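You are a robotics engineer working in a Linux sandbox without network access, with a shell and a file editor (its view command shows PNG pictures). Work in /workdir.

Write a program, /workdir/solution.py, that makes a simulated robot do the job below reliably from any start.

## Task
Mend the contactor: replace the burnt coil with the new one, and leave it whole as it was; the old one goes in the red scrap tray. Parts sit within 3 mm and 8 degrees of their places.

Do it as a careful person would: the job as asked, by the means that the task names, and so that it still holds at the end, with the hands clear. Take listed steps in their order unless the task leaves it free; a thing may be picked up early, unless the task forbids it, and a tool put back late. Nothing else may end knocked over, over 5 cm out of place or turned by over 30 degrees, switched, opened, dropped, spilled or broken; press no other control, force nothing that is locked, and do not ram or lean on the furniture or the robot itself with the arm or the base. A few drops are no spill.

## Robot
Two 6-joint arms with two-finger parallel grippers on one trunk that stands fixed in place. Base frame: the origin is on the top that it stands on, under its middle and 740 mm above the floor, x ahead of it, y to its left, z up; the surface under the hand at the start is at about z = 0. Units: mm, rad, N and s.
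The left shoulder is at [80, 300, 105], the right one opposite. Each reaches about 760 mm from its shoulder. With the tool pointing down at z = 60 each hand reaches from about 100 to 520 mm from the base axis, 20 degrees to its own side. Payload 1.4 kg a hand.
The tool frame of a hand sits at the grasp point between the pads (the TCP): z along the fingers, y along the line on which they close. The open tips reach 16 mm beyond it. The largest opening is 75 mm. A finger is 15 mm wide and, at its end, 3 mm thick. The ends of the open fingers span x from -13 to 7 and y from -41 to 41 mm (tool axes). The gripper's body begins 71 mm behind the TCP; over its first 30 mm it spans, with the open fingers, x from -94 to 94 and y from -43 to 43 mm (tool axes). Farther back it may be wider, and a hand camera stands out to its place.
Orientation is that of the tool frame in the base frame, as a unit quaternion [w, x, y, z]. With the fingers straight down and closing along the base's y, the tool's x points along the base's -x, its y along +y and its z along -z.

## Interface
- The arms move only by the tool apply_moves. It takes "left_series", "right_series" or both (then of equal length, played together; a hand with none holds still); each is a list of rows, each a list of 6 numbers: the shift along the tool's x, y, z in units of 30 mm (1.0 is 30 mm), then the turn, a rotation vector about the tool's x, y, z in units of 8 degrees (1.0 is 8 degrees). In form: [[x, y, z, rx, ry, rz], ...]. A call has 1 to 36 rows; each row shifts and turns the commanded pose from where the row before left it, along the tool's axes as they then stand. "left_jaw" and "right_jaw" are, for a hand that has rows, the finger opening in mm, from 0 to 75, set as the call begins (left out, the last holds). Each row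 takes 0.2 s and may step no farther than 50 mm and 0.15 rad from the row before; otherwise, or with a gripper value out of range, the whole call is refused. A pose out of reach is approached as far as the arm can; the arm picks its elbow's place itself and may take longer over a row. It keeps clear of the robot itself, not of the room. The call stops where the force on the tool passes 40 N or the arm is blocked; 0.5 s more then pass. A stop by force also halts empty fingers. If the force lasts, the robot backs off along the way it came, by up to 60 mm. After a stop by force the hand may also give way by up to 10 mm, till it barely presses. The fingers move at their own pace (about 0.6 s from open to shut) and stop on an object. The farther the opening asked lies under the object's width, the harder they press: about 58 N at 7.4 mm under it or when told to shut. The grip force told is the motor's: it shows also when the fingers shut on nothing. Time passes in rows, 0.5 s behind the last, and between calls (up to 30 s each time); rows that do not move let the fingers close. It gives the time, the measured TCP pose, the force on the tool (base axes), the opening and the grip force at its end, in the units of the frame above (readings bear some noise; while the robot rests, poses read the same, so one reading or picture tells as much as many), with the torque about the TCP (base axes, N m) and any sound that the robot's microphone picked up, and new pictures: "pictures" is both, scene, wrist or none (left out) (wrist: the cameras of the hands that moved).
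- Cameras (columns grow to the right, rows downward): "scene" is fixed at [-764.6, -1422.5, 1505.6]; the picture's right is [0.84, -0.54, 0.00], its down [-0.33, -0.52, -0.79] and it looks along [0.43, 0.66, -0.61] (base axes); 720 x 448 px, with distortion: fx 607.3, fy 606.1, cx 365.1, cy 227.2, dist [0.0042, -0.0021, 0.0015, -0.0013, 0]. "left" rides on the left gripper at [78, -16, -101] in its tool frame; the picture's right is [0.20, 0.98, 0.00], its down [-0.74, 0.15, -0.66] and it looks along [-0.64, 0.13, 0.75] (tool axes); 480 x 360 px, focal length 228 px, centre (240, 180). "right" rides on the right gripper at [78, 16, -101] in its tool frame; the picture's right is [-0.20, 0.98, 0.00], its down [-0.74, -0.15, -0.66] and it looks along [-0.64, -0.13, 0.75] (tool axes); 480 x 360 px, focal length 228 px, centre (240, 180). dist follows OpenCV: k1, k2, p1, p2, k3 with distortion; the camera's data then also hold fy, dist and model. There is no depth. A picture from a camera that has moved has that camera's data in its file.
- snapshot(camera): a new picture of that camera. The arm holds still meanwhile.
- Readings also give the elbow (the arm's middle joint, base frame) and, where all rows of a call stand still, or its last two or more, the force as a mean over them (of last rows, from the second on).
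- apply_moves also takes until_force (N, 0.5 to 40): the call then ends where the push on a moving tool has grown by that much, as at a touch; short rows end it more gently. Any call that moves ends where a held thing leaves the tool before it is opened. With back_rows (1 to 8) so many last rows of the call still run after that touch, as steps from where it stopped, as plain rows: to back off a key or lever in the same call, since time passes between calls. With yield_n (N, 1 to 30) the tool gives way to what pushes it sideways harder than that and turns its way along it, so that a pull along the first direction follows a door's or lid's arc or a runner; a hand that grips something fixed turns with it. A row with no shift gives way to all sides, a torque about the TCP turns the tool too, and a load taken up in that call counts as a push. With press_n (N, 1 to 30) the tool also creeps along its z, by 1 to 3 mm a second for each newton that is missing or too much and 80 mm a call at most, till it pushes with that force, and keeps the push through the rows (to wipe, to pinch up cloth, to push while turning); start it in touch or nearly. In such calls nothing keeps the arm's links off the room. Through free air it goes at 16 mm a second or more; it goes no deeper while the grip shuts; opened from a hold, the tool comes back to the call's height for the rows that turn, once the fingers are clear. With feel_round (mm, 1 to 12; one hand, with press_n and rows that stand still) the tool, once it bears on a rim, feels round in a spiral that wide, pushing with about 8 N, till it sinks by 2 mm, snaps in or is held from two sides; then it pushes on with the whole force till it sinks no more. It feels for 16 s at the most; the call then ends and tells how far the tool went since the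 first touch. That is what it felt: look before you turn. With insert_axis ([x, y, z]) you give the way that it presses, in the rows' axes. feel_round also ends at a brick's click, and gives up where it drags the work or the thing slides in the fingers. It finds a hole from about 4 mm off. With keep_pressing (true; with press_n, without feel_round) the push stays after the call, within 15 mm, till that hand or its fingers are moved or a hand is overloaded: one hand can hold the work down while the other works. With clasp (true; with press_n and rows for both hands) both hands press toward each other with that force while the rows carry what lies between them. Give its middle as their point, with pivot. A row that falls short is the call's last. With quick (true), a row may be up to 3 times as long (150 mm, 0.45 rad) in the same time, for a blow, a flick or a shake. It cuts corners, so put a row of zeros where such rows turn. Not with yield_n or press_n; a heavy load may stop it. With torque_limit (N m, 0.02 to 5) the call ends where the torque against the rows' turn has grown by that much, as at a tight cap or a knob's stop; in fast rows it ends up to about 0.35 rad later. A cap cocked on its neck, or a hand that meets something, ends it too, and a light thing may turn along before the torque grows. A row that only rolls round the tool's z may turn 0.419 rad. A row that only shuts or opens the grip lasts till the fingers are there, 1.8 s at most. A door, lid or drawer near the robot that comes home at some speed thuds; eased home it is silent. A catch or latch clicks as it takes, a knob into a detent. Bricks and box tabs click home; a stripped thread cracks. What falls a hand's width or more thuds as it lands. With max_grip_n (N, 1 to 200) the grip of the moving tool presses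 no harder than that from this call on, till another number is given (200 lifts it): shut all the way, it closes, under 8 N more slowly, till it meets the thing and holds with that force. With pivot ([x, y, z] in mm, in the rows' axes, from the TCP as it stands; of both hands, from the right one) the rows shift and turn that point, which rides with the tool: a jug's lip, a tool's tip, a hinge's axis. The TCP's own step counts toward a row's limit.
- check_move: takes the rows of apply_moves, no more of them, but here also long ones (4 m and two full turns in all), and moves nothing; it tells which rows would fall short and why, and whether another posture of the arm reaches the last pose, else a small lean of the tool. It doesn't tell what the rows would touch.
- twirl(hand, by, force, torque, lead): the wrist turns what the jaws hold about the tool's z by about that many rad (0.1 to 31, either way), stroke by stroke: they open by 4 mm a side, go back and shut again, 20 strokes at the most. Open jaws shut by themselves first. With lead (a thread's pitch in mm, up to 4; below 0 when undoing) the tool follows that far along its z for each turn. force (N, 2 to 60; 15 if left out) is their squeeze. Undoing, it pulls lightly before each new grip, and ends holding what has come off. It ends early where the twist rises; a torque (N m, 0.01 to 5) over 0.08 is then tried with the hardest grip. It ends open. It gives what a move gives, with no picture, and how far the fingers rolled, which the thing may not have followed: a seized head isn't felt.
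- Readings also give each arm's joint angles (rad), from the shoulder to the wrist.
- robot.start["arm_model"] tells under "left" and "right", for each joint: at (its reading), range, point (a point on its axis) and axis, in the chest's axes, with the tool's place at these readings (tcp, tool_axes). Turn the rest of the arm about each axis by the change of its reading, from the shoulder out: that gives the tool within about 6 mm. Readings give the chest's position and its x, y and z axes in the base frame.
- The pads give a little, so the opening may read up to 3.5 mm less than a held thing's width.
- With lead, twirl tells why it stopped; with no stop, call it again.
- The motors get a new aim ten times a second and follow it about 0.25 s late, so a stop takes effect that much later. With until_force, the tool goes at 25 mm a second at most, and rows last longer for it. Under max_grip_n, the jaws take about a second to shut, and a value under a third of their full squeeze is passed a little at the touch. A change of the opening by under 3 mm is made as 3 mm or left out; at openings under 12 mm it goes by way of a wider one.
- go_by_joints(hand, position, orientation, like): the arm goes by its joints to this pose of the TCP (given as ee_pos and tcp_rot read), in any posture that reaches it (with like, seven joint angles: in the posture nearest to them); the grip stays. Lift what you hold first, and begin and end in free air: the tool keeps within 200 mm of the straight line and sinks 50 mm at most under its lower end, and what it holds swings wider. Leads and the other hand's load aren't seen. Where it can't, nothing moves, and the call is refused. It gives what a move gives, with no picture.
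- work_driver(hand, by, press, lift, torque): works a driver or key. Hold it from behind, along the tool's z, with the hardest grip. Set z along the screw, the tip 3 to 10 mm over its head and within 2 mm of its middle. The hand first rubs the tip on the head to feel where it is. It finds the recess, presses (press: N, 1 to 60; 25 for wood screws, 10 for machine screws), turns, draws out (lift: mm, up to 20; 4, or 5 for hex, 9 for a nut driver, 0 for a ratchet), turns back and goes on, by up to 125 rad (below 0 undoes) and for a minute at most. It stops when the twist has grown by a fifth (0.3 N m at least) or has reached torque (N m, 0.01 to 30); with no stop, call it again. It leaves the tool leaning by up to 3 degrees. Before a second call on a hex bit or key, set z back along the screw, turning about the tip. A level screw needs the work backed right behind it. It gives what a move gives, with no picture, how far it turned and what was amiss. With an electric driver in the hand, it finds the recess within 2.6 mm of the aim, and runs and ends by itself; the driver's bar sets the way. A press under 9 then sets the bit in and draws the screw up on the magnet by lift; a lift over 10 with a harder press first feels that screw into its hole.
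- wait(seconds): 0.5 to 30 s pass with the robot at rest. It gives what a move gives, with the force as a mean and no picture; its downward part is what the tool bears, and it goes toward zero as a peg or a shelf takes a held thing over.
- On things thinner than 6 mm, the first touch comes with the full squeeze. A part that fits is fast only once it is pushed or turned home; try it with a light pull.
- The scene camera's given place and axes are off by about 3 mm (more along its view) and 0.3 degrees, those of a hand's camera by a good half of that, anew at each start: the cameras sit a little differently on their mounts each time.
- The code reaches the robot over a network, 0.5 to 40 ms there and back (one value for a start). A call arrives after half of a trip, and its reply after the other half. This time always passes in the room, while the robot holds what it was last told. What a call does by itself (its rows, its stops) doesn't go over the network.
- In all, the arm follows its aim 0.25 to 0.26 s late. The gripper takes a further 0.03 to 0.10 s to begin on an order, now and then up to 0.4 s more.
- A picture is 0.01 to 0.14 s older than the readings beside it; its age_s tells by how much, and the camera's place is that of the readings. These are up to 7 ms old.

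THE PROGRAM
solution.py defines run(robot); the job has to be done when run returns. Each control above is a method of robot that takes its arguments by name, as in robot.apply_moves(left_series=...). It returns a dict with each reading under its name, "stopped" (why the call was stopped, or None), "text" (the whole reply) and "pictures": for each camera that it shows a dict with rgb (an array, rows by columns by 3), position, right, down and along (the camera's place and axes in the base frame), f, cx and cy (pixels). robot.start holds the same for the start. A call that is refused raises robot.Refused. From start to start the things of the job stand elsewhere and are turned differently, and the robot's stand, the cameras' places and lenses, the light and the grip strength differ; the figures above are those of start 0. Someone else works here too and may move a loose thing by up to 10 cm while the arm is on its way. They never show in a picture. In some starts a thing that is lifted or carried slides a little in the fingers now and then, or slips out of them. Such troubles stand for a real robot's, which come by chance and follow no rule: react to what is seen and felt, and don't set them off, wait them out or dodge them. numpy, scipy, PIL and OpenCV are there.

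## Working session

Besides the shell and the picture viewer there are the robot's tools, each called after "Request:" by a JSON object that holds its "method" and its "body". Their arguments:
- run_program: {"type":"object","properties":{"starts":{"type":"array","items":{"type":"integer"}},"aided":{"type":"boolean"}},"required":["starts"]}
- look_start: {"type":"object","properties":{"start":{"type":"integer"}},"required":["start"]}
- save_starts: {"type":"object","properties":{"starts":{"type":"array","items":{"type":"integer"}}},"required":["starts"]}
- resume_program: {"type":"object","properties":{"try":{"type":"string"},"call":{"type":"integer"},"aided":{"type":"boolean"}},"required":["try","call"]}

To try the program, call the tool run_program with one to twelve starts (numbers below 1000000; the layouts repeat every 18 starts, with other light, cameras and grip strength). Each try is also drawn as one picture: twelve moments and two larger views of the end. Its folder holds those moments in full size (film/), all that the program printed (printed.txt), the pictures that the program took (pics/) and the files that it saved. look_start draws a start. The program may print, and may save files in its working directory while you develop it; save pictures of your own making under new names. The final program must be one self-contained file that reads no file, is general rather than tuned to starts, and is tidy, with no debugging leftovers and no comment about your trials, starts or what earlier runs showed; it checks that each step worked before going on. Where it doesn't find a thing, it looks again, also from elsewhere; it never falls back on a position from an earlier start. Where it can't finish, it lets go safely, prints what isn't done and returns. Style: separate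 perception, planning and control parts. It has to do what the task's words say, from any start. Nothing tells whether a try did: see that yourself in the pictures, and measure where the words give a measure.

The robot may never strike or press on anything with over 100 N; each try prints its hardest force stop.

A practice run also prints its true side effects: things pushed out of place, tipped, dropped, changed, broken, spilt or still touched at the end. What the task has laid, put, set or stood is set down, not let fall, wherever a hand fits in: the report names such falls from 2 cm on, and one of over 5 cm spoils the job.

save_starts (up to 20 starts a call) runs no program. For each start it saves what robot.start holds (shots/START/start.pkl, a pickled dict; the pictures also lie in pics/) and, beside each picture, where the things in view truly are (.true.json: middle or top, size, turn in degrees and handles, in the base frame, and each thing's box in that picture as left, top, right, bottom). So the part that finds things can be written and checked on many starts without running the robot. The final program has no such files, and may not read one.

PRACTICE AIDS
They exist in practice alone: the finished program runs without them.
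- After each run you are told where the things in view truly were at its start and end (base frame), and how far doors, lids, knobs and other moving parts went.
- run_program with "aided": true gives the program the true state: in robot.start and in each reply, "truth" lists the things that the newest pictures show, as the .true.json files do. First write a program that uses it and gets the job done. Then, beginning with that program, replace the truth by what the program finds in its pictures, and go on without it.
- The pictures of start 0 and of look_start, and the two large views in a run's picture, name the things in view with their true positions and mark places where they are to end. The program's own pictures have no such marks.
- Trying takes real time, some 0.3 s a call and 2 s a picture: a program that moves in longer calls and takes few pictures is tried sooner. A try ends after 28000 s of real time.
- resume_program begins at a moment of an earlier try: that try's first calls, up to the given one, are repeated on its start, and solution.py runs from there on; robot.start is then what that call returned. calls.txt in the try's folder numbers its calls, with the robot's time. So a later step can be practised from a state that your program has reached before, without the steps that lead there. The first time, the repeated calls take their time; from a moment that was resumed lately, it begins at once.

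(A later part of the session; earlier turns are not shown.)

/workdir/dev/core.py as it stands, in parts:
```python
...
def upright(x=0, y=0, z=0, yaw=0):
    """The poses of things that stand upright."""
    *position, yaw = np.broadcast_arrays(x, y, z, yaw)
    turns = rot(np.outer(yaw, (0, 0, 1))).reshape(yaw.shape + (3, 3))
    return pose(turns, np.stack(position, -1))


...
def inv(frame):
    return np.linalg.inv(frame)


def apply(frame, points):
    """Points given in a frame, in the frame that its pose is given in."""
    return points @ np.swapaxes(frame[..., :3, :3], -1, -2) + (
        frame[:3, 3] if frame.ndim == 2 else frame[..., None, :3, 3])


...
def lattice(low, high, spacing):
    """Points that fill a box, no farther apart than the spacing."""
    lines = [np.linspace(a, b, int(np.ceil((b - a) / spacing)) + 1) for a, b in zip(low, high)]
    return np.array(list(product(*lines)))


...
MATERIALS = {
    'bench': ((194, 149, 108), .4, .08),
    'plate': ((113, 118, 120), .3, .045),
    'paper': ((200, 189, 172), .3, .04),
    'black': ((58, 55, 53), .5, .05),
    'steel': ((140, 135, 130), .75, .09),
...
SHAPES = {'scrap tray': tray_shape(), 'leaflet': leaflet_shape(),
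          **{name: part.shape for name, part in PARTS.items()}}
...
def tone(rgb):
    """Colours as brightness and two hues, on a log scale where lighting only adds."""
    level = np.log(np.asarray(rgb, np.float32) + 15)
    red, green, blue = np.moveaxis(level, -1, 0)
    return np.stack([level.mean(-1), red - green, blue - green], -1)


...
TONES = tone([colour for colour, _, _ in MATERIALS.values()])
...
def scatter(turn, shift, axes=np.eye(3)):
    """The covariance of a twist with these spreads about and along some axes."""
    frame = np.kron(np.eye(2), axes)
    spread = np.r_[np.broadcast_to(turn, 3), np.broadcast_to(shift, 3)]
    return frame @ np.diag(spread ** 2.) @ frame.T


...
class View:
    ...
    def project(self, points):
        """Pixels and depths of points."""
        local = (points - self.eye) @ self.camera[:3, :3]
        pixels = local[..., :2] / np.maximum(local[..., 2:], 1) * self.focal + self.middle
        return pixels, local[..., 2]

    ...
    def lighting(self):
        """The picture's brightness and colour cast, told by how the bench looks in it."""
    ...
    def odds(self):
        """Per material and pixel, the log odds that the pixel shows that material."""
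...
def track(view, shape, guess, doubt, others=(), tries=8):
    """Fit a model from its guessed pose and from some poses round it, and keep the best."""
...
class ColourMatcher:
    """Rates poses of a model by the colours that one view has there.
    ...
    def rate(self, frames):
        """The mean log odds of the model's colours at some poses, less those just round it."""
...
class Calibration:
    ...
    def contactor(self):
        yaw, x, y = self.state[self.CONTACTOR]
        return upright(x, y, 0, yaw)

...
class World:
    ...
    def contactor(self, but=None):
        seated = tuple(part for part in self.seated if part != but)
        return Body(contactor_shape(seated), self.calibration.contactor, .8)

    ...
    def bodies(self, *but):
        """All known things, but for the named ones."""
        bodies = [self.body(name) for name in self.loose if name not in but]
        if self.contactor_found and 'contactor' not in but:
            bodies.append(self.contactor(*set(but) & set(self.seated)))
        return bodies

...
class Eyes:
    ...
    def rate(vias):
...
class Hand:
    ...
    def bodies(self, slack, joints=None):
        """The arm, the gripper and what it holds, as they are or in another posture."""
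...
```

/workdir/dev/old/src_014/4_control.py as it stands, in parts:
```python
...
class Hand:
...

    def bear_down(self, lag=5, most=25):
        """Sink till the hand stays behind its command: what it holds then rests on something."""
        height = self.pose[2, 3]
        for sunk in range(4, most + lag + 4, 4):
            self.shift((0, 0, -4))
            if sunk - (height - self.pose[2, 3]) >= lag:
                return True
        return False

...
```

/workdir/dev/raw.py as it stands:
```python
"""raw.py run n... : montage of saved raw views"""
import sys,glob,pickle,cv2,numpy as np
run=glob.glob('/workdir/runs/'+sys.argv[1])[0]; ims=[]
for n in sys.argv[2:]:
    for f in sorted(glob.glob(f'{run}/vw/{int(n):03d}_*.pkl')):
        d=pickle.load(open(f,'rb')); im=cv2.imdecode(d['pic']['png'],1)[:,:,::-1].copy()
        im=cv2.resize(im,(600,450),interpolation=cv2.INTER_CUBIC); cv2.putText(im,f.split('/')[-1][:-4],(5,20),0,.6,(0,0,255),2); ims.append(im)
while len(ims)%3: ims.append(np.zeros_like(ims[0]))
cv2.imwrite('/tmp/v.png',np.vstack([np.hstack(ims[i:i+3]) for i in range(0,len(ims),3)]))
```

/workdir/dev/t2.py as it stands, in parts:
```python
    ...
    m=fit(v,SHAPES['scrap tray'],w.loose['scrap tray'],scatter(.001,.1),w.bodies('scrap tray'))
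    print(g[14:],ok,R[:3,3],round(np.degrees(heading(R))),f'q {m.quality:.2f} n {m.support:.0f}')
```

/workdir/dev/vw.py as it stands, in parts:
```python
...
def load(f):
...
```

Request:
{"method": "run_program", "body": {"starts": [2,0,5,6,10,15,17,20,29,32,53,25], "aided": true}}

```text
start 2: the program ran to its end; ended at 506 s after 263 calls; force stops 0; side effects: none; picture: runs/025_start2/film.png
truly, at the start (base frame, mm): new coil middle [165.0, 163.0, 15.0], turned 65.0 degrees; contactor cover middle [350.0, 100.0, 70.0], turned -90.0 degrees; red scrap tray top [370.0, -170.0, 3.0], turned -90.0 degrees; red scrap tray middle [370.0, -170.0, 20.0], turned -90.0 degrees; contactor leaflet middle [580.0, 220.0, 133.0], turned -96.0 degrees; parts box middle [670.0, -370.0, 25.0], turned -96.0 degrees
truly, at the end (base frame, mm): contact carrier middle [350.0, 100.0, 91.0], turned -90.0 degrees; contactor cover middle [350.0, 100.0, 70.0], turned -90.0 degrees; burnt coil middle [372.0, -169.0, 18.0], turned -2.0 degrees; red scrap tray top [370.0, -170.0, 3.0], turned -90.0 degrees; red scrap tray middle [370.0, -170.0, 20.0], turned -90.0 degrees; contactor leaflet middle [580.0, 220.0, 133.0], turned -96.0 degrees
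Done: the new coil is in, the contactor is whole, the burnt coil is in the scrap tray.
calls 263 time 506 cpu 139

start 0: the program ran to its end; ended at 618 s after 305 calls; force stops 0; side effects: none; picture: runs/025_start0/film.png
truly, at the start (base frame, mm): new coil middle [80.0, 145.0, 15.0], turned 36.0 degrees; contactor cover middle [300.0, 50.0, 70.0], turned -90.0 degrees; red scrap tray top [320.0, -220.0, 3.0], turned -90.0 degrees; red scrap tray middle [320.0, -220.0, 20.0], turned -90.0 degrees; contactor leaflet middle [512.0, -45.0, 133.0], turned -89.0 degrees; parts box middle [620.0, -420.0, 25.0], turned -96.0 degrees
truly, at the end (base frame, mm): contact carrier middle [300.0, 50.0, 91.0], turned -90.0 degrees; contactor cover middle [300.0, 50.0, 70.0], turned -90.0 degrees; burnt coil middle [320.0, -220.0, 18.0], turned -1.0 degrees; red scrap tray top [320.0, -220.0, 3.0], turned -90.0 degrees; red scrap tray middle [320.0, -220.0, 20.0], turned -90.0 degrees
Trouble: the armature slipped out of the fingers.
Trouble: the left arm cannot go where it should.
Done: the new coil is in, the contactor is whole, the burnt coil is in the scrap tray.
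calls 305 time 618 cpu 170

start 5: the program ran to its end; ended at 823 s after 331 calls; force stops 0; side effects: none; picture: runs/025_start5/film.png
truly, at the start (base frame, mm): new coil middle [231.0, -16.0, 15.0], turned 168.0 degrees; contactor cover middle [300.0, -150.0, 70.0], turned -90.0 degrees; red scrap tray top [320.0, -420.0, 3.0], turned -90.0 degrees; red scrap tray middle [320.0, -420.0, 20.0], turned -90.0 degrees; contactor leaflet middle [529.0, -67.0, 133.0], turned -84.0 degrees; parts box middle [620.0, -620.0, 25.0], turned -96.0 degrees
truly, at the end (base frame, mm): new coil middle [231.0, -16.0, 15.0], turned 168.0 degrees; steel armature middle [268.0, 144.0, 12.0], turned -31.0 degrees; contact carrier middle [329.0, -296.0, 20.0], turned -91.0 degrees; contactor cover middle [505.0, -396.0, 44.0], turned -90.0 degrees; burnt coil middle [318.0, -396.0, 18.0], turned 180.0 degrees; red scrap tray top [320.0, -420.0, 3.0], turned -90.0 degrees; red scrap tray middle [320.0, -420.0, 20.0], turned -90.0 degrees
Trouble: the burnt coil does not show where it should.
Trouble: the burnt coil is nowhere to be seen.
Trouble: the burnt coil is nowhere to be seen.
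Trouble: the burnt coil is nowhere to be seen.
Not done: burnt coil to the scrap tray; new coil to the contactor; armature to the contactor; contact carrier to the contactor; cover to the contactor
calls 331 time 823 cpu 365

start 6: the program ran to its end; ended at 737 s after 369 calls; force stops 0; side effects: none; picture: runs/025_start6/film.png
truly, at the start (base frame, mm): new coil middle [230.0, 217.0, 15.0], turned -135.0 degrees; contact carrier middle [300.0, 50.0, 91.0], turned -90.0 degrees; contactor cover middle [300.0, 50.0, 70.0], turned -90.0 degrees; red scrap tray top [320.0, -220.0, 3.0], turned -90.0 degrees; red scrap tray middle [320.0, -220.0, 20.0], turned -90.0 degrees; parts box middle [620.0, -420.0, 25.0], turned -96.0 degrees; contactor leaflet middle [543.0, 8.0, 133.0], turned -84.0 degrees
truly, at the end (base frame, mm): contact carrier middle [300.0, 51.0, 91.0], turned -90.0 degrees; contactor cover middle [300.0, 50.0, 70.0], turned -91.0 degrees; burnt coil middle [319.0, -220.0, 18.0], turned 1.0 degrees; red scrap tray top [320.0, -220.0, 3.0], turned -90.0 degrees; red scrap tray middle [320.0, -220.0, 20.0], turned -90.0 degrees; parts box middle [620.0, -420.0, 25.0], turned -96.0 degrees
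Trouble: the new coil slipped out of the fingers.
Trouble: the new coil slipped out of the fingers.
Done: the new coil is in, the contactor is whole, the burnt coil is in the scrap tray.
calls 369 time 738 cpu 240

start 10: the program ran to its end; ended at 494 s after 260 calls; force stops 0; side effects: none; picture: runs/025_start10/film.png
truly, at the start (base frame, mm): new coil middle [280.0, 196.0, 15.0], turned 151.0 degrees; contactor cover middle [300.0, 50.0, 70.0], turned -90.0 degrees; red scrap tray middle [320.0, -220.0, 20.0], turned -90.0 degrees; contactor leaflet middle [557.0, 70.0, 133.0], turned -94.0 degrees; parts box middle [620.0, -420.0, 25.0], turned -96.0 degrees
truly, at the end (base frame, mm): contact carrier middle [300.0, 49.0, 91.0], turned -90.0 degrees; contactor cover middle [300.0, 50.0, 70.0], turned -90.0 degrees; burnt coil middle [322.0, -220.0, 18.0], turned -3.0 degrees; red scrap tray top [320.0, -220.0, 3.0], turned -90.0 degrees; red scrap tray middle [320.0, -220.0, 20.0], turned -90.0 degrees
Done: the new coil is in, the contactor is whole, the burnt coil is in the scrap tray.
calls 260 time 494 cpu 136

start 15: the program ran to its end; ended at 767 s after 377 calls; force stops 0; side effects: none; picture: runs/025_start15/film.png
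truly, at the start (base frame, mm): new coil middle [134.0, -40.0, 15.0], turned 139.0 degrees; contactor cover middle [200.0, -200.0, 70.0], turned -90.0 degrees; red scrap tray top [220.0, -470.0, 3.0], turned -90.0 degrees; contactor leaflet middle [432.0, -140.0, 133.0], turned -94.0 degrees; red scrap tray middle [220.0, -470.0, 20.0], turned -90.0 degrees; parts box middle [520.0, -670.0, 25.0], turned -96.0 degrees; duct cover middle [820.0, 150.0, 123.0], turned 90.0 degrees
truly, at the end (base frame, mm): new coil middle [200.0, -201.0, 46.0], turned 90.0 degrees; steel armature middle [200.0, -200.0, 67.0], turned -90.0 degrees; contact carrier middle [200.0, -201.0, 91.0], turned -90.0 degrees; contactor cover middle [200.0, -200.0, 70.0], turned -90.0 degrees; burnt coil middle [218.0, -473.0, 18.0], turned -179.0 degrees; red scrap tray top [209.0, -470.0, 3.0], turned -89.0 degrees; red scrap tray middle [209.0, -470.0, 20.0], turned -89.0 degrees; contactor leaflet middle [432.0, -140.0, 133.0], turned -94.0 degrees; parts box middle [520.0, -670.0, 25.0], turned -96.0 degrees
truly, parts that move: spray bottle trigger turns from 0 (shut) to 20 (open) degrees: -0 at the start, -0 to -0 on the way, -0 at the end
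Trouble: the armature slipped out of the fingers.
Trouble: the right arm does not reach there.
Trouble: the place for the cover is not free.
Done: the new coil is in, the contactor is whole, the burnt coil is in the scrap tray.
calls 377 time 767 cpu 233

start 17: the program ran to its end; ended at 633 s after 313 calls; force stops 0; side effects: none; picture: runs/025_start17/film.png
truly, at the start (base frame, mm): new coil middle [109.0, 67.0, 15.0], turned 179.0 degrees; contact carrier middle [212.0, -71.0, 91.0], turned -45.0 degrees; contactor cover middle [212.0, -71.0, 70.0], turned -45.0 degrees; red scrap tray top [417.0, -247.0, 3.0], turned -45.0 degrees; red scrap tray middle [417.0, -247.0, 20.0], turned -45.0 degrees; spray bottle middle [516.0, 375.0, 255.0], turned 135.0 degrees; contactor leaflet middle [448.0, 49.0, 133.0], turned -46.0 degrees; spray bottle trigger middle [542.0, 349.0, 345.0], turned to -0.0 degrees (shut 0.0, open 20.0); duct cover middle [403.0, 615.0, 123.0], turned 135.0 degrees; parts box middle [771.0, -177.0, 25.0], turned -51.0 degrees
truly, at the end (base frame, mm): new coil middle [212.0, -71.0, 46.0], turned -45.0 degrees; steel armature middle [212.0, -70.0, 67.0], turned -45.0 degrees; contact carrier middle [212.0, -70.0, 91.0], turned -45.0 degrees; contactor cover middle [212.0, -71.0, 70.0], turned -45.0 degrees; burnt coil middle [417.0, -251.0, 18.0], turned -135.0 degrees; red scrap tray top [417.0, -247.0, 3.0], turned -45.0 degrees; red scrap tray middle [417.0, -247.0, 20.0], turned -45.0 degrees; spray bottle middle [516.0, 375.0, 255.0], turned 135.0 degrees; spray bottle trigger middle [542.0, 349.0, 345.0], turned to -0.0 degrees (shut 0.0, open 20.0)
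truly, parts that move: spray bottle trigger turns from 0 (shut) to 20 (open) degrees: -0 at the start, -0 to -0 on the way, -0 at the end
Trouble: the cover slipped out of the fingers.
Trouble: the new coil slipped out of the fingers.
Done: the new coil is in, the contactor is whole, the burnt coil is in the scrap tray.
calls 313 time 633 cpu 194

start 20: the program ran to its end; ended at 524 s after 265 calls; force stops 0; side effects: none; picture: runs/025_start20/film.png
truly, at the start (base frame, mm): new coil middle [165.0, 163.0, 15.0], turned 65.0 degrees; contactor cover middle [350.0, 100.0, 70.0], turned -90.0 degrees; red scrap tray top [370.0, -170.0, 3.0], turned -90.0 degrees; red scrap tray middle [370.0, -170.0, 20.0], turned -90.0 degrees; contactor leaflet middle [580.0, 220.0, 133.0], turned -96.0 degrees; parts box middle [670.0, -370.0, 25.0], turned -96.0 degrees
truly, at the end (base frame, mm): contact carrier middle [350.0, 100.0, 91.0], turned -90.0 degrees; contactor cover middle [350.0, 100.0, 70.0], turned -90.0 degrees; burnt coil middle [376.0, -169.0, 18.0], turned -1.0 degrees; red scrap tray top [370.0, -170.0, 3.0], turned -90.0 degrees; red scrap tray middle [370.0, -170.0, 20.0], turned -90.0 degrees; contactor leaflet middle [580.0, 220.0, 133.0], turned -96.0 degrees
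Trouble: the scrap tray has been moved.
Done: the new coil is in, the contactor is whole, the burnt coil is in the scrap tray.
calls 265 time 524 cpu 150

start 29: the program ran to its end; ended at 498 s after 261 calls; force stops 0; side effects: none; picture: runs/025_start29/film.png
truly, at the start (base frame, mm): new coil middle [302.0, 33.0, 15.0], turned 118.0 degrees; contactor cover middle [200.0, -200.0, 70.0], turned -90.0 degrees; red scrap tray top [220.0, -470.0, 3.0], turned -90.0 degrees; contactor leaflet middle [455.0, -173.0, 133.0], turned -91.0 degrees; red scrap tray middle [220.0, -470.0, 20.0], turned -90.0 degrees; sponge middle [770.0, 450.0, 136.0]; parts box middle [520.0, -670.0, 25.0], turned -96.0 degrees; duct cover middle [820.0, 150.0, 123.0], turned 90.0 degrees
truly, at the end (base frame, mm): new coil middle [200.0, -201.0, 46.0], turned 90.0 degrees; contactor cover middle [200.0, -200.0, 70.0], turned -90.0 degrees; burnt coil middle [219.0, -472.0, 18.0], turned -179.0 degrees; red scrap tray top [220.0, -470.0, 3.0], turned -90.0 degrees; red scrap tray middle [220.0, -470.0, 20.0], turned -90.0 degrees; contactor leaflet middle [455.0, -173.0, 133.0], turned -91.0 degrees; parts box middle [520.0, -670.0, 25.0], turned -96.0 degrees
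Done: the new coil is in, the contactor is whole, the burnt coil is in the scrap tray.
calls 261 time 498 cpu 145

start 32: the program ran to its end; ended at 814 s after 413 calls; force stops 0; side effects: none; picture: runs/025_start32/film.png
truly, at the start (base frame, mm): new coil middle [55.0, -72.0, 15.0], turned 133.0 degrees; contact carrier middle [283.0, -71.0, 91.0], turned -45.0 degrees; contactor cover middle [283.0, -71.0, 70.0], turned -45.0 degrees; red scrap tray top [488.0, -247.0, 3.0], turned -45.0 degrees; red scrap tray middle [488.0, -247.0, 20.0], turned -45.0 degrees; spray bottle middle [587.0, 375.0, 255.0], turned 135.0 degrees; contactor leaflet middle [468.0, 84.0, 133.0], turned -44.0 degrees; spray bottle trigger middle [613.0, 349.0, 345.0], turned to -0.0 degrees (shut 0.0, open 20.0); duct cover middle [474.0, 615.0, 123.0], turned 135.0 degrees; insulated screwdriver middle [799.0, 332.0, 133.0], turned 147.0 degrees
truly, at the end (base frame, mm): steel armature middle [283.0, -71.0, 67.0], turned -45.0 degrees; contact carrier middle [283.0, -71.0, 91.0], turned -45.0 degrees; contactor cover middle [283.0, -71.0, 70.0], turned -45.0 degrees; burnt coil middle [489.0, -249.0, 18.0], turned -134.0 degrees; red scrap tray top [488.0, -247.0, 3.0], turned -45.0 degrees; duct cover middle [474.0, 615.0, 123.0], turned 135.0 degrees; red scrap tray middle [488.0, -247.0, 20.0], turned -45.0 degrees; spray bottle middle [587.0, 375.0, 255.0], turned 135.0 degrees; contactor leaflet middle [468.0, 84.0, 133.0], turned -44.0 degrees; spray bottle trigger middle [613.0, 349.0, 345.0], turned to -0.0 degrees (shut 0.0, open 20.0)
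truly, parts that move: spray bottle trigger turns from 0 (shut) to 20 (open) degrees: -0 at the start, -0 to -0 on the way, -0 at the end
Trouble: the cover slipped out of the fingers.
Trouble: the armature slipped out of the fingers.
Trouble: the fingers did not close on the armature.
Trouble: the armature slipped out of the fingers.
Done: the new coil is in, the contactor is whole, the burnt coil is in the scrap tray.
calls 413 time 814 cpu 247

start 53: the program ran to its end; ended at 479 s after 245 calls; force stops 0; side effects: none; picture: runs/025_start53/film.png
truly, at the start (base frame, mm): contact carrier middle [212.0, -71.0, 91.0], turned -45.0 degrees; contactor cover middle [212.0, -71.0, 70.0], turned -45.0 degrees; red scrap tray top [417.0, -247.0, 3.0], turned -45.0 degrees; red scrap tray middle [417.0, -247.0, 20.0], turned -45.0 degrees; spray bottle middle [516.0, 375.0, 255.0], turned 135.0 degrees; contactor leaflet middle [448.0, 49.0, 133.0], turned -46.0 degrees; spray bottle trigger middle [542.0, 349.0, 345.0], turned to -0.0 degrees (shut 0.0, open 20.0); duct cover middle [403.0, 615.0, 123.0], turned 135.0 degrees; parts box middle [771.0, -177.0, 25.0], turned -51.0 degrees
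truly, at the end (base frame, mm): new coil middle [213.0, -71.0, 46.0], turned 135.0 degrees; contact carrier middle [212.0, -70.0, 91.0], turned -45.0 degrees; contactor cover middle [212.0, -71.0, 70.0], turned -45.0 degrees; burnt coil middle [418.0, -251.0, 18.0], turned -135.0 degrees; red scrap tray top [417.0, -247.0, 3.0], turned -45.0 degrees; red scrap tray middle [417.0, -247.0, 20.0], turned -45.0 degrees; spray bottle middle [516.0, 375.0, 255.0], turned 135.0 degrees; spray bottle trigger middle [542.0, 349.0, 345.0], turned to -0.0 degrees (shut 0.0, open 20.0); contactor leaflet middle [448.0, 49.0, 133.0], turned -46.0 degrees
truly, parts that move: spray bottle trigger turns from 0 (shut) to 20 (open) degrees: -0 at the start, -0 to -0 on the way, -0 at the end
Done: the new coil is in, the contactor is whole, the burnt coil is in the scrap tray.
calls 245 time 478 cpu 147

start 25: the program ran to its end; ended at 575 s after 292 calls; force stops 0; side effects: none; picture: runs/025_start25/film.png
truly, at the start (base frame, mm): new coil middle [20.0, 88.0, 15.0], turned -23.0 degrees; contact carrier middle [200.0, -50.0, 91.0], turned -90.0 degrees; contactor cover middle [200.0, -50.0, 70.0], turned -90.0 degrees; red scrap tray top [220.0, -320.0, 3.0], turned -90.0 degrees; red scrap tray middle [220.0, -320.0, 20.0], turned -90.0 degrees; contactor leaflet middle [461.0, -98.0, 133.0], turned -93.0 degrees; parts box middle [520.0, -520.0, 25.0], turned -96.0 degrees; spray bottle middle [730.0, 50.0, 255.0], turned 90.0 degrees; duct cover middle [820.0, 300.0, 123.0], turned 90.0 degrees
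truly, at the end (base frame, mm): new coil middle [199.0, -51.0, 46.0], turned 90.0 degrees; steel armature middle [199.0, -51.0, 67.0], turned -90.0 degrees; contact carrier middle [199.0, -50.0, 91.0], turned -90.0 degrees; contactor cover middle [200.0, -50.0, 70.0], turned -90.0 degrees; burnt coil middle [219.0, -321.0, 18.0], turned 180.0 degrees; red scrap tray top [220.0, -320.0, 3.0], turned -90.0 degrees; red scrap tray middle [220.0, -320.0, 20.0], turned -90.0 degrees; parts box middle [520.0, -520.0, 25.0], turned -96.0 degrees; contactor leaflet middle [461.0, -98.0, 133.0], turned -93.0 degrees
Trouble: the new coil slipped out of the fingers.
Done: the new coil is in, the contactor is whole, the burnt coil is in the scrap tray.
calls 292 time 575 cpu 171
```

```bash
cd /workdir && sed -i 's/bear_down/set_down/' dev/ar && dev/ar 025_start5 1 16 14 190 | grep -v "move" ; grep "locate" runs/025_start5/log.txt | sed -E 's/ +/ /g' | cut -c1-190 | grep -E "tray" ; echo; dev/ar 025_start20 1 1 8 190 | grep -v move;  grep "locate" runs/025_start20/log.txt | sed -E 's/ +/ /g' | cut -c1-190 | grep -E "tray" | head -1
```

```text
[104] held burnt coil True q 0.52 n 207 change [-0.14 -1.58 0.21] [ 0.23 -0.49 -0.68] rel [ 0.75 -0.44 78.42] [-0.18 -1.49 0.21] ERR [ 1.4 -0.4 -0.5] yaw 0.2
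[104] > put_down scrap tray right
[106] held burnt coil True q 0.43 n 206 change [0.33 0. 0.01] [-0.4 -0.43 -0.49] rel [ 8.34 -267.39 61.77] [ 0.18 0.94 -90.07] ERR [-8.5 -2.6 -2.2] yaw -0.1
[106] > check_tray right
[106] locate scrap tray standing r25 merit 3.8 score 1.33 q 0.47 n 206 [ 322.8 -406.4 -3.44] yaw 1.1 tilt 0.3 up [-0. 0. 1.] ERR [-10.1 16.8 -3.4] yaw 0.3 1.0s
[106] locate scrap tray standing r159 merit 4.0 score 1.27 q 0.52 n 184 [ 322.69 -401.39 -3.38] yaw 1.0 tilt 0.2 up [-0. 0. 1.] ERR [-10.1 21.8 -3.4] yaw 0.3 1.0s
[117] locate burnt coil fallen r33 merit 2.8 score 0.24 q 0.49 n 197 [ 322.47 -403.29 1.39] yaw 90.4 tilt 0.3 up [ 0. -0. 1.] ERR [-8.4 -4.1 -1.5] yaw -0.3 2.0s
[117] TROUBLE Trouble('the burnt coil does not show where it should')
[117] > recover
[120] > hunt burnt coil
[120] > look_round 0
[127] locate burnt coil fallen r231 merit 1.4 score 0.00 q 0.38 n 50 [ 471.12 -252.68 18.93] yaw 114.7 tilt 90.0 up [ 1. 0. -0.] ERR [141.6 160.4 0.9] yaw 24.1 7.2s
[127] > look_round 2
[ 5 t 10.8] locate scrap tray standing r419 merit 6.3 score 2.19 q 0.86 n 119 [ 323.09 -419.1 -0.87] yaw 0.5 tilt 0.4 up [0. 0.01 1. ] ERR [-4. 0.9 -0.9] yaw 0.2 2.6s
[106 t 220.7] locate scrap tray standing r25 merit 3.8 score 1.33 q 0.47 n 206 [ 322.8 -406.4 -3.44] yaw 1.1 tilt 0.3 up [-0. 0. 1.] ERR [-10.1 16.8 -3.4] yaw 0.3 1.0s
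[106 t 220.7] locate scrap tray standing r159 merit 4.0 score 1.27 q 0.52 n 184 [ 322.69 -401.39 -3.38] yaw 1.0 tilt 0.2 up [-0. 0. 1.] ERR [-10.1 21.8 -3.4] yaw 0.3 1.0s

[115] held burnt coil True q 0.60 n 211 change [ 0.42 -0.03 -0.14] [-3.81 -0.48 0.45] rel [ -5.03 -288.97 65.67] [ 0.75 1.75 90.61] ERR [-0.6 0.2 -6.3] yaw 0.6
[115] > check_tray right
[115] locate scrap tray standing r25 merit 4.9 score 1.24 q 0.66 n 307 [ 379.86 -158.21 -7.95] yaw 1.4 tilt 2.0 up [-0.03 -0.01 1. ] ERR [ 1.7 1.4 -8. ] yaw -0.2 0.9s
[115] locate scrap tray standing r159 merit 3.4 score 0.95 q 0.45 n 277 [ 377.25 -150.53 6.56] yaw -88.9 tilt 1.5 up [-0.02 0.01 1. ] ERR [-1.6 8.6 6.6] yaw -0.4 1.2s
[115] > recover
[117] > unload right
[118] held burnt coil True q 0.56 n 207 change [ 0.19 0.08 -0.02] [-0.31 -0.17 0.16] rel [ -5.97 -289.28 65.13] [ 0.98 1.94 90.63] ERR [-0.5 0.9 -6.8] yaw 0.6
[118] unloadings [] 4 plans 5.0s
[118] plan cost 6.9 right w45 grip-tilt 29 scrap tray target [ 379.96 -158.18 -4.95] yaw 91.4 tilt 2.0
[118] plan cost 8.0 right w45 grip-tilt 29 scrap tray target [ 380.19 -144.1 12.46] yaw -93.1 tilt 66.8
[119] > put_down scrap tray right
[121] held burnt coil True q 0.47 n 206 change [-0.53 -0.28 -0.01] [-0.27 0.43 -0.4 ] rel [ 20.27 -269.62 65.23] [ 0.38 2.2 89.93] ERR [-1.3 2.7 -6.7] yaw 1.0
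[121] > check_tray right
[121] locate scrap tray standing r25 merit 5.4 score 1.18 q 0.81 n 228 [ 379.72 -157.12 -7.28] yaw 1.9 tilt 1.3 up [-0.02 0. 1. ] ERR [ 1.3 2.3 -7.3] yaw 0.3 0.9s
[121] locate scrap tray standing r159 merit 5.4 score 1.18 q 0.81 n 228 [ 379.72 -157.12 -7.28] yaw 1.9 tilt 1.3 up [-0.02 0. 1. ] ERR [ 1.3 2.3 -7.3] yaw 0.3 1.3s
[ 5 t 10.3] locate scrap tray standing r419 merit 4.1 score 1.57 q 0.50 n 182 [ 357.64 -176.36 -10.25] yaw 2.5 tilt 1.8 up [-0.03 -0.01 1. ] ERR [-12.5 -5.6 -10.3] yaw 2.5 2.9s
```

```bash
cd /workdir && ls runs/025_start5/vw | sed -n 20,34p | tr '\n' ' '; grep "locate burnt" runs/025_start5/log.txt | sed -E 's/ +/ /g' | cut -c1-170 | head -12; python dev/raw.py 025_start5 106 117 123 126 127 130
```

```text
082_right.pkl 090_right.pkl 094_right.pkl 100_right.pkl 104_right.pkl 106_right.pkl 117_right.pkl 123_right.pkl 126_right.pkl 127_scene.pkl 130_right.pkl 133_right.pkl 134_scene.pkl 137_right.pkl 140_right.pkl [117 t 242.5] locate burnt coil fallen r33 merit 2.8 score 0.24 q 0.49 n 197 [ 322.47 -403.29 1.39] yaw 90.4 tilt 0.3 up [ 0. -0. 1.] ERR [-8.4 -4.1 -1.5] yaw -0.3 2.0s
[127 t 257.6] locate burnt coil fallen r231 merit 1.4 score 0.00 q 0.38 n 50 [ 471.12 -252.68 18.93] yaw 114.7 tilt 90.0 up [ 1. 0. -0.] ERR [141.6 160.4 0.9] yaw 24.1 7.
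[134 t 278.1] locate burnt coil fallen r231 merit 2.7 score 1.16 q 0.33 n 109 [ 510.85 -411.09 97.03] yaw -22.5 tilt 73.9 up [-0.9 0.33 0.28] ERR [183.3 -27.9 83.2] yaw -
[141 t 301.9] locate burnt coil fallen r231 merit 2.1 score 0.00 q 0.47 n 80 [ 474.58 -196.48 18.98] yaw 44.0 tilt 90.0 up [-1. -0. -0.] ERR [130.4 199.8 1. ] yaw 43.5 7.
[146 t 321.5] locate burnt coil fallen r231 merit 2.0 score 0.64 q 0.78 n 12 [ 121.29 -449.78 23.08] yaw -94.6 tilt 90.0 up [-0. -1. 0.] ERR [-194.9 -50.8 5.1] yaw -4.9 2
[153 t 336.3] locate burnt coil fallen r231 merit 1.4 score 0.00 q 0.36 n 58 [ 443.21 -209.92 18.29] yaw 154.9 tilt 90.0 up [1. 0. 0.] ERR [128.9 187.9 0.3] yaw -25.5 7.6
[161 t 362.5] locate burnt coil fallen r231 merit 2.4 score 0.44 q 0.40 n 137 [-126.6 -99.42 19.62] yaw -52.5 tilt 90.0 up [1. 0. 0.] ERR [-467.6 294.8 1.6] yaw 37.3 5.3s
[169 t 386.4] locate burnt coil fallen r231 merit 1.2 score 0.00 q 0.24 n 172 [410.79 -56.59 23.16] yaw -82.3 tilt 90.0 up [ 0. -1. -0.] ERR [ 99.1 342.6 5.2] yaw 7.4 5.5
[176 t 406.1] locate burnt coil fallen r231 merit 3.4 score 1.36 q 0.51 n 57 [153.64 318.26 18.88] yaw 59.2 tilt 90.0 up [-1. 0. -0.] ERR [-158. 706.3 0.9] yaw -31.2 4.2s
[183 t 422.6] locate burnt coil fallen r231 merit 0.0 score 0.00 q 0.00 n 0 [395.49 198.52 19. ] yaw -138.5 tilt 90.0 up [1. 0. 0.] ERR [ 82.8 604.4 1. ] yaw 41.1 2.8s
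[188 t 437.0] locate burnt coil fallen r231 merit 1.4 score 0.42 q 0.31 n 36 [ 82.04 225.8 -0.22] yaw -178.5 tilt 0.1 up [-0. 0. 1.] ERR [-241.8 624. -3.1] yaw 1.1 1.9s
[197 t 453.1] locate burnt coil fallen r231 merit 1.4 score 0.00 q 0.31 n 107 [ 471.34 -249.39 0.29] yaw 76.8 tilt 0.0 up [ 0. -0. 1.] ERR [145.1 146.6 -2.6] yaw -13.5 6.
```

View /tmp/v.png

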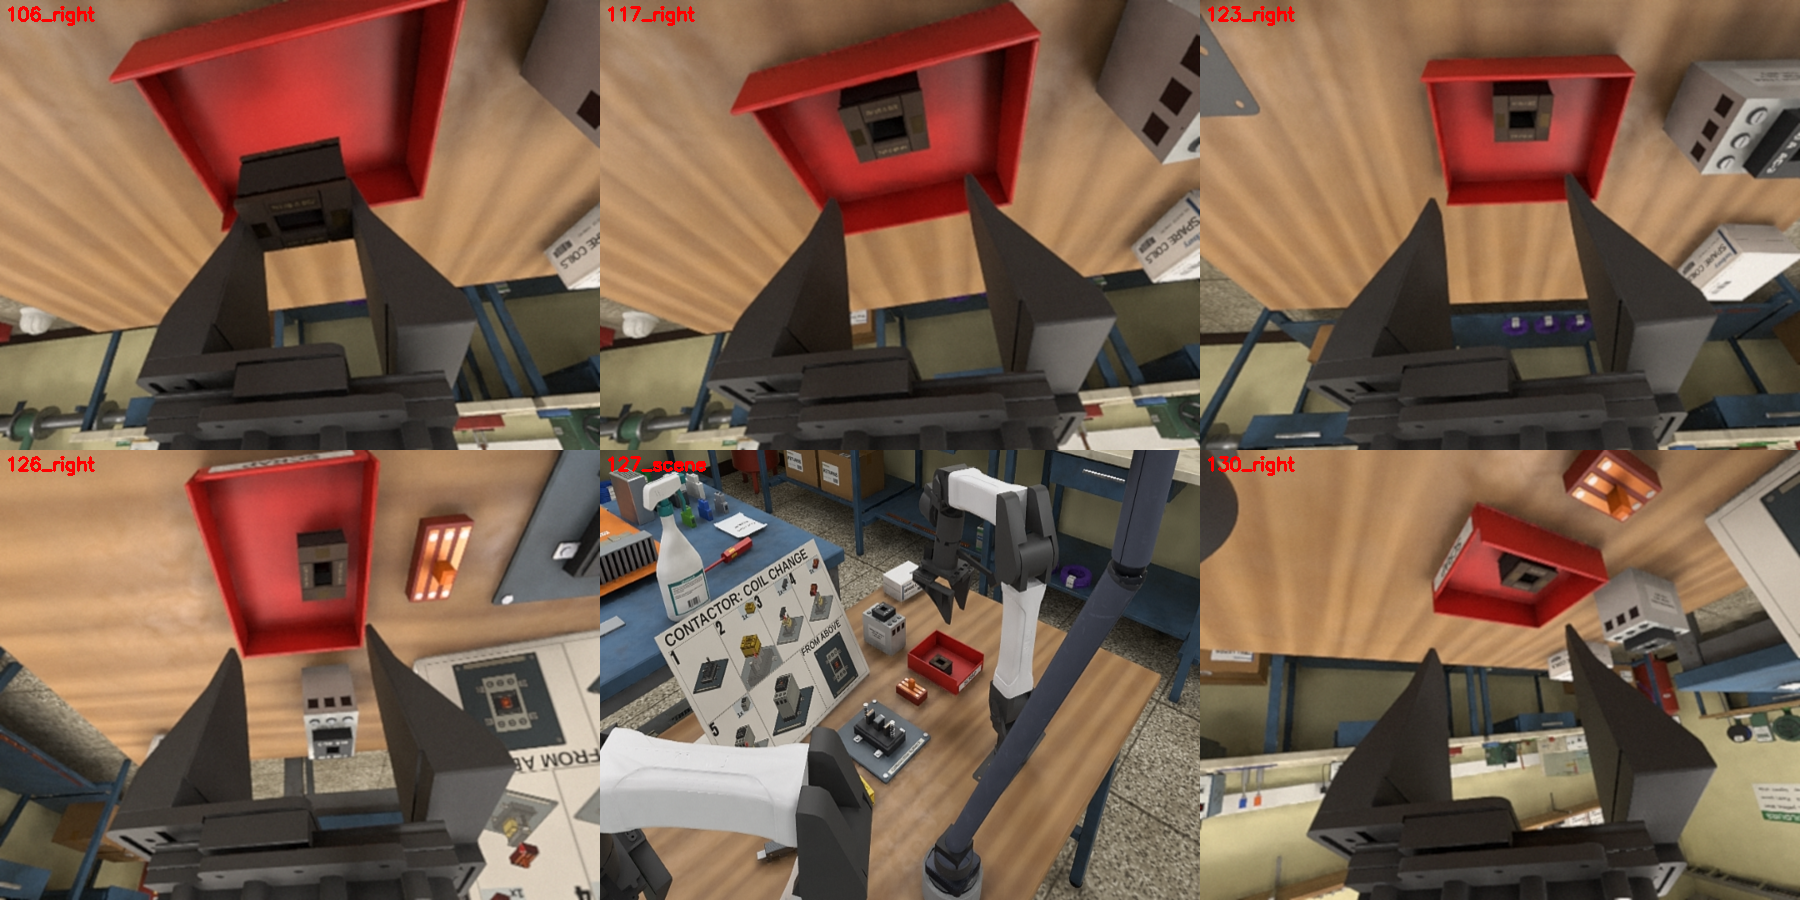

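```bash
cd /workdir/dev && cat > t3.py <<'EOF'
import pickle,glob,sys,numpy as np,cv2,types
import core as c, vw, show
from core import *
np.set_printoptions(precision=2,suppress=True,linewidth=200)
ims=[]; M=list(MATERIALS)
for g in ['117_right','123_right','126_right','127_scene','130_right']:
    g=f'/workdir/runs/025_start5/vw/{g}.pkl'
    v,w,h,t=vw.load(g); Ct=pickle.load(open(g,'rb'))['C']
    sh=SHAPES['burnt coil']
    T=w.calibration.contactor@inv(Ct)@upright(*t['burnt coil']['centre'][:2],3,np.pi/2)
    m=track(v,sh,T,scatter(.01,6),[]); T=m.pose
    ground=[b._replace(slack=0) for b in w.bodies('burnt coil','leaflet')]
    cm=ColourMatcher(v,sh,[],ground); cm0=ColourMatcher(v,sh,[],[])
    px=v.project(apply(T,lattice((-17,-21,30),(17,21,30),3)))[0].round().astype(int)
    print(g[-13:],f'q {m.quality:.2f}',cm.rate(T[None]),cm0.rate(T[None]),'light',v.lighting(),'top',np.median(tone(v.image[px[:,1],px[:,0]])-v.lighting(),0),{k:round(float(v.odds[M.index(k),px[:,1],px[:,0]].mean()),2) for k in('burnt','tray','hole','brass')})
print(TONES[M.index('burnt')])
EOF
export OMP_NUM_THREADS=1 OPENBLAS_NUM_THREADS=1; python t3.py; grep -h "locate burnt coil fallen r3" ../runs/02[45]*/log.txt | sed -E 's/ +/ /g; s/.*merit/merit/' | cut -c1-40 | tr '\n' ';'
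```

```text
117_right.pkl q 0.31 [0.16] [0.49] light [-0.14 -0.02  0.03] top [ 4.34  0.21 -0.17] {'burnt': 1.58, 'tray': -2.29, 'hole': 0.08, 'brass': -0.62}
123_right.pkl q 0.25 [0.23] [0.33] light [-0.17 -0.01  0.01] top [ 4.52  0.19 -0.15] {'burnt': 1.24, 'tray': -2.27, 'hole': -0.06, 'brass': -0.66}
126_right.pkl q 0.29 [0.74] [0.85] light [-0.17 -0.    0.02] top [ 4.6   0.19 -0.16] {'burnt': 1.15, 'tray': -2.3, 'hole': -0.25, 'brass': -0.68}
127_scene.pkl q 0.26 [-1.9] [-0.68] light [-0.21 -0.03  0.03] top [ 4.48  0.2  -0.13] {'burnt': 1.46, 'tray': -2.13, 'hole': 0.16, 'brass': -0.59}
130_right.pkl q 0.20 [-0.62] [0.17] light [-0.17  0.01 -0.02] top [ 4.58  0.18 -0.11] {'burnt': 1.81, 'tray': -2.27, 'hole': 0.65, 'brass': -0.61}
[ 3.93  0.18 -0.13]
merit 6.1 score 2.24 q 0.74 n 201 [ 325.;merit 5.1 score 1.36 q 0.72 n 209 [ 200.;merit 5.8 score 2.00 q 0.72 n 202 [ 222.;merit 4.9 score 1.55 q 0.64 n 206 [ 339.;merit 3.8 score 0.85 q 0.57 n 206 [ 489.;merit 5.5 score 1.69 q 0.72 n 209 [ 203.;merit 5.6 score 2.08 q 0.67 n 200 [ 384.;merit 5.8 score 2.21 q 0.69 n 201 [ 323.;merit 4.9 score 1.30 q 0.68 n 203 [ 271.;merit 4.2 score 1.05 q 0.60 n 205 [ 217.;merit 5.8 score 1.81 q 0.76 n 206 [ 458.;merit 5.4 score 1.95 q 0.66 n 206 [ 327.;merit 5.1 score 1.78 q 0.64 n 197 [ 331.;merit 5.1 score 1.63 q 0.66 n 203 [ 329.;merit 5.6 score 1.45 q 0.80 n 204 [ 226.;merit 5.2 score 1.46 q 0.72 n 202 [ 411.;merit 4.7 score 1.54 q 0.60 n 222 [ 385.;merit 5.0 score 1.77 q 0.62 n 221 [ 389.;merit 5.1 score 1.70 q 0.67 n 174 [ 219.;merit 4.4 score 1.18 q 0.62 n 188 [ 199.;merit 5.0 score 1.41 q 0.70 n 173 [ 489.;merit 2.8 score 0.24 q 0.49 n 197 [ 322.;merit 4.4 score 1.08 q 0.64 n 176 [ 416.;merit 4.8 score 1.48 q 0.64 n 203 [ 329.;
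```

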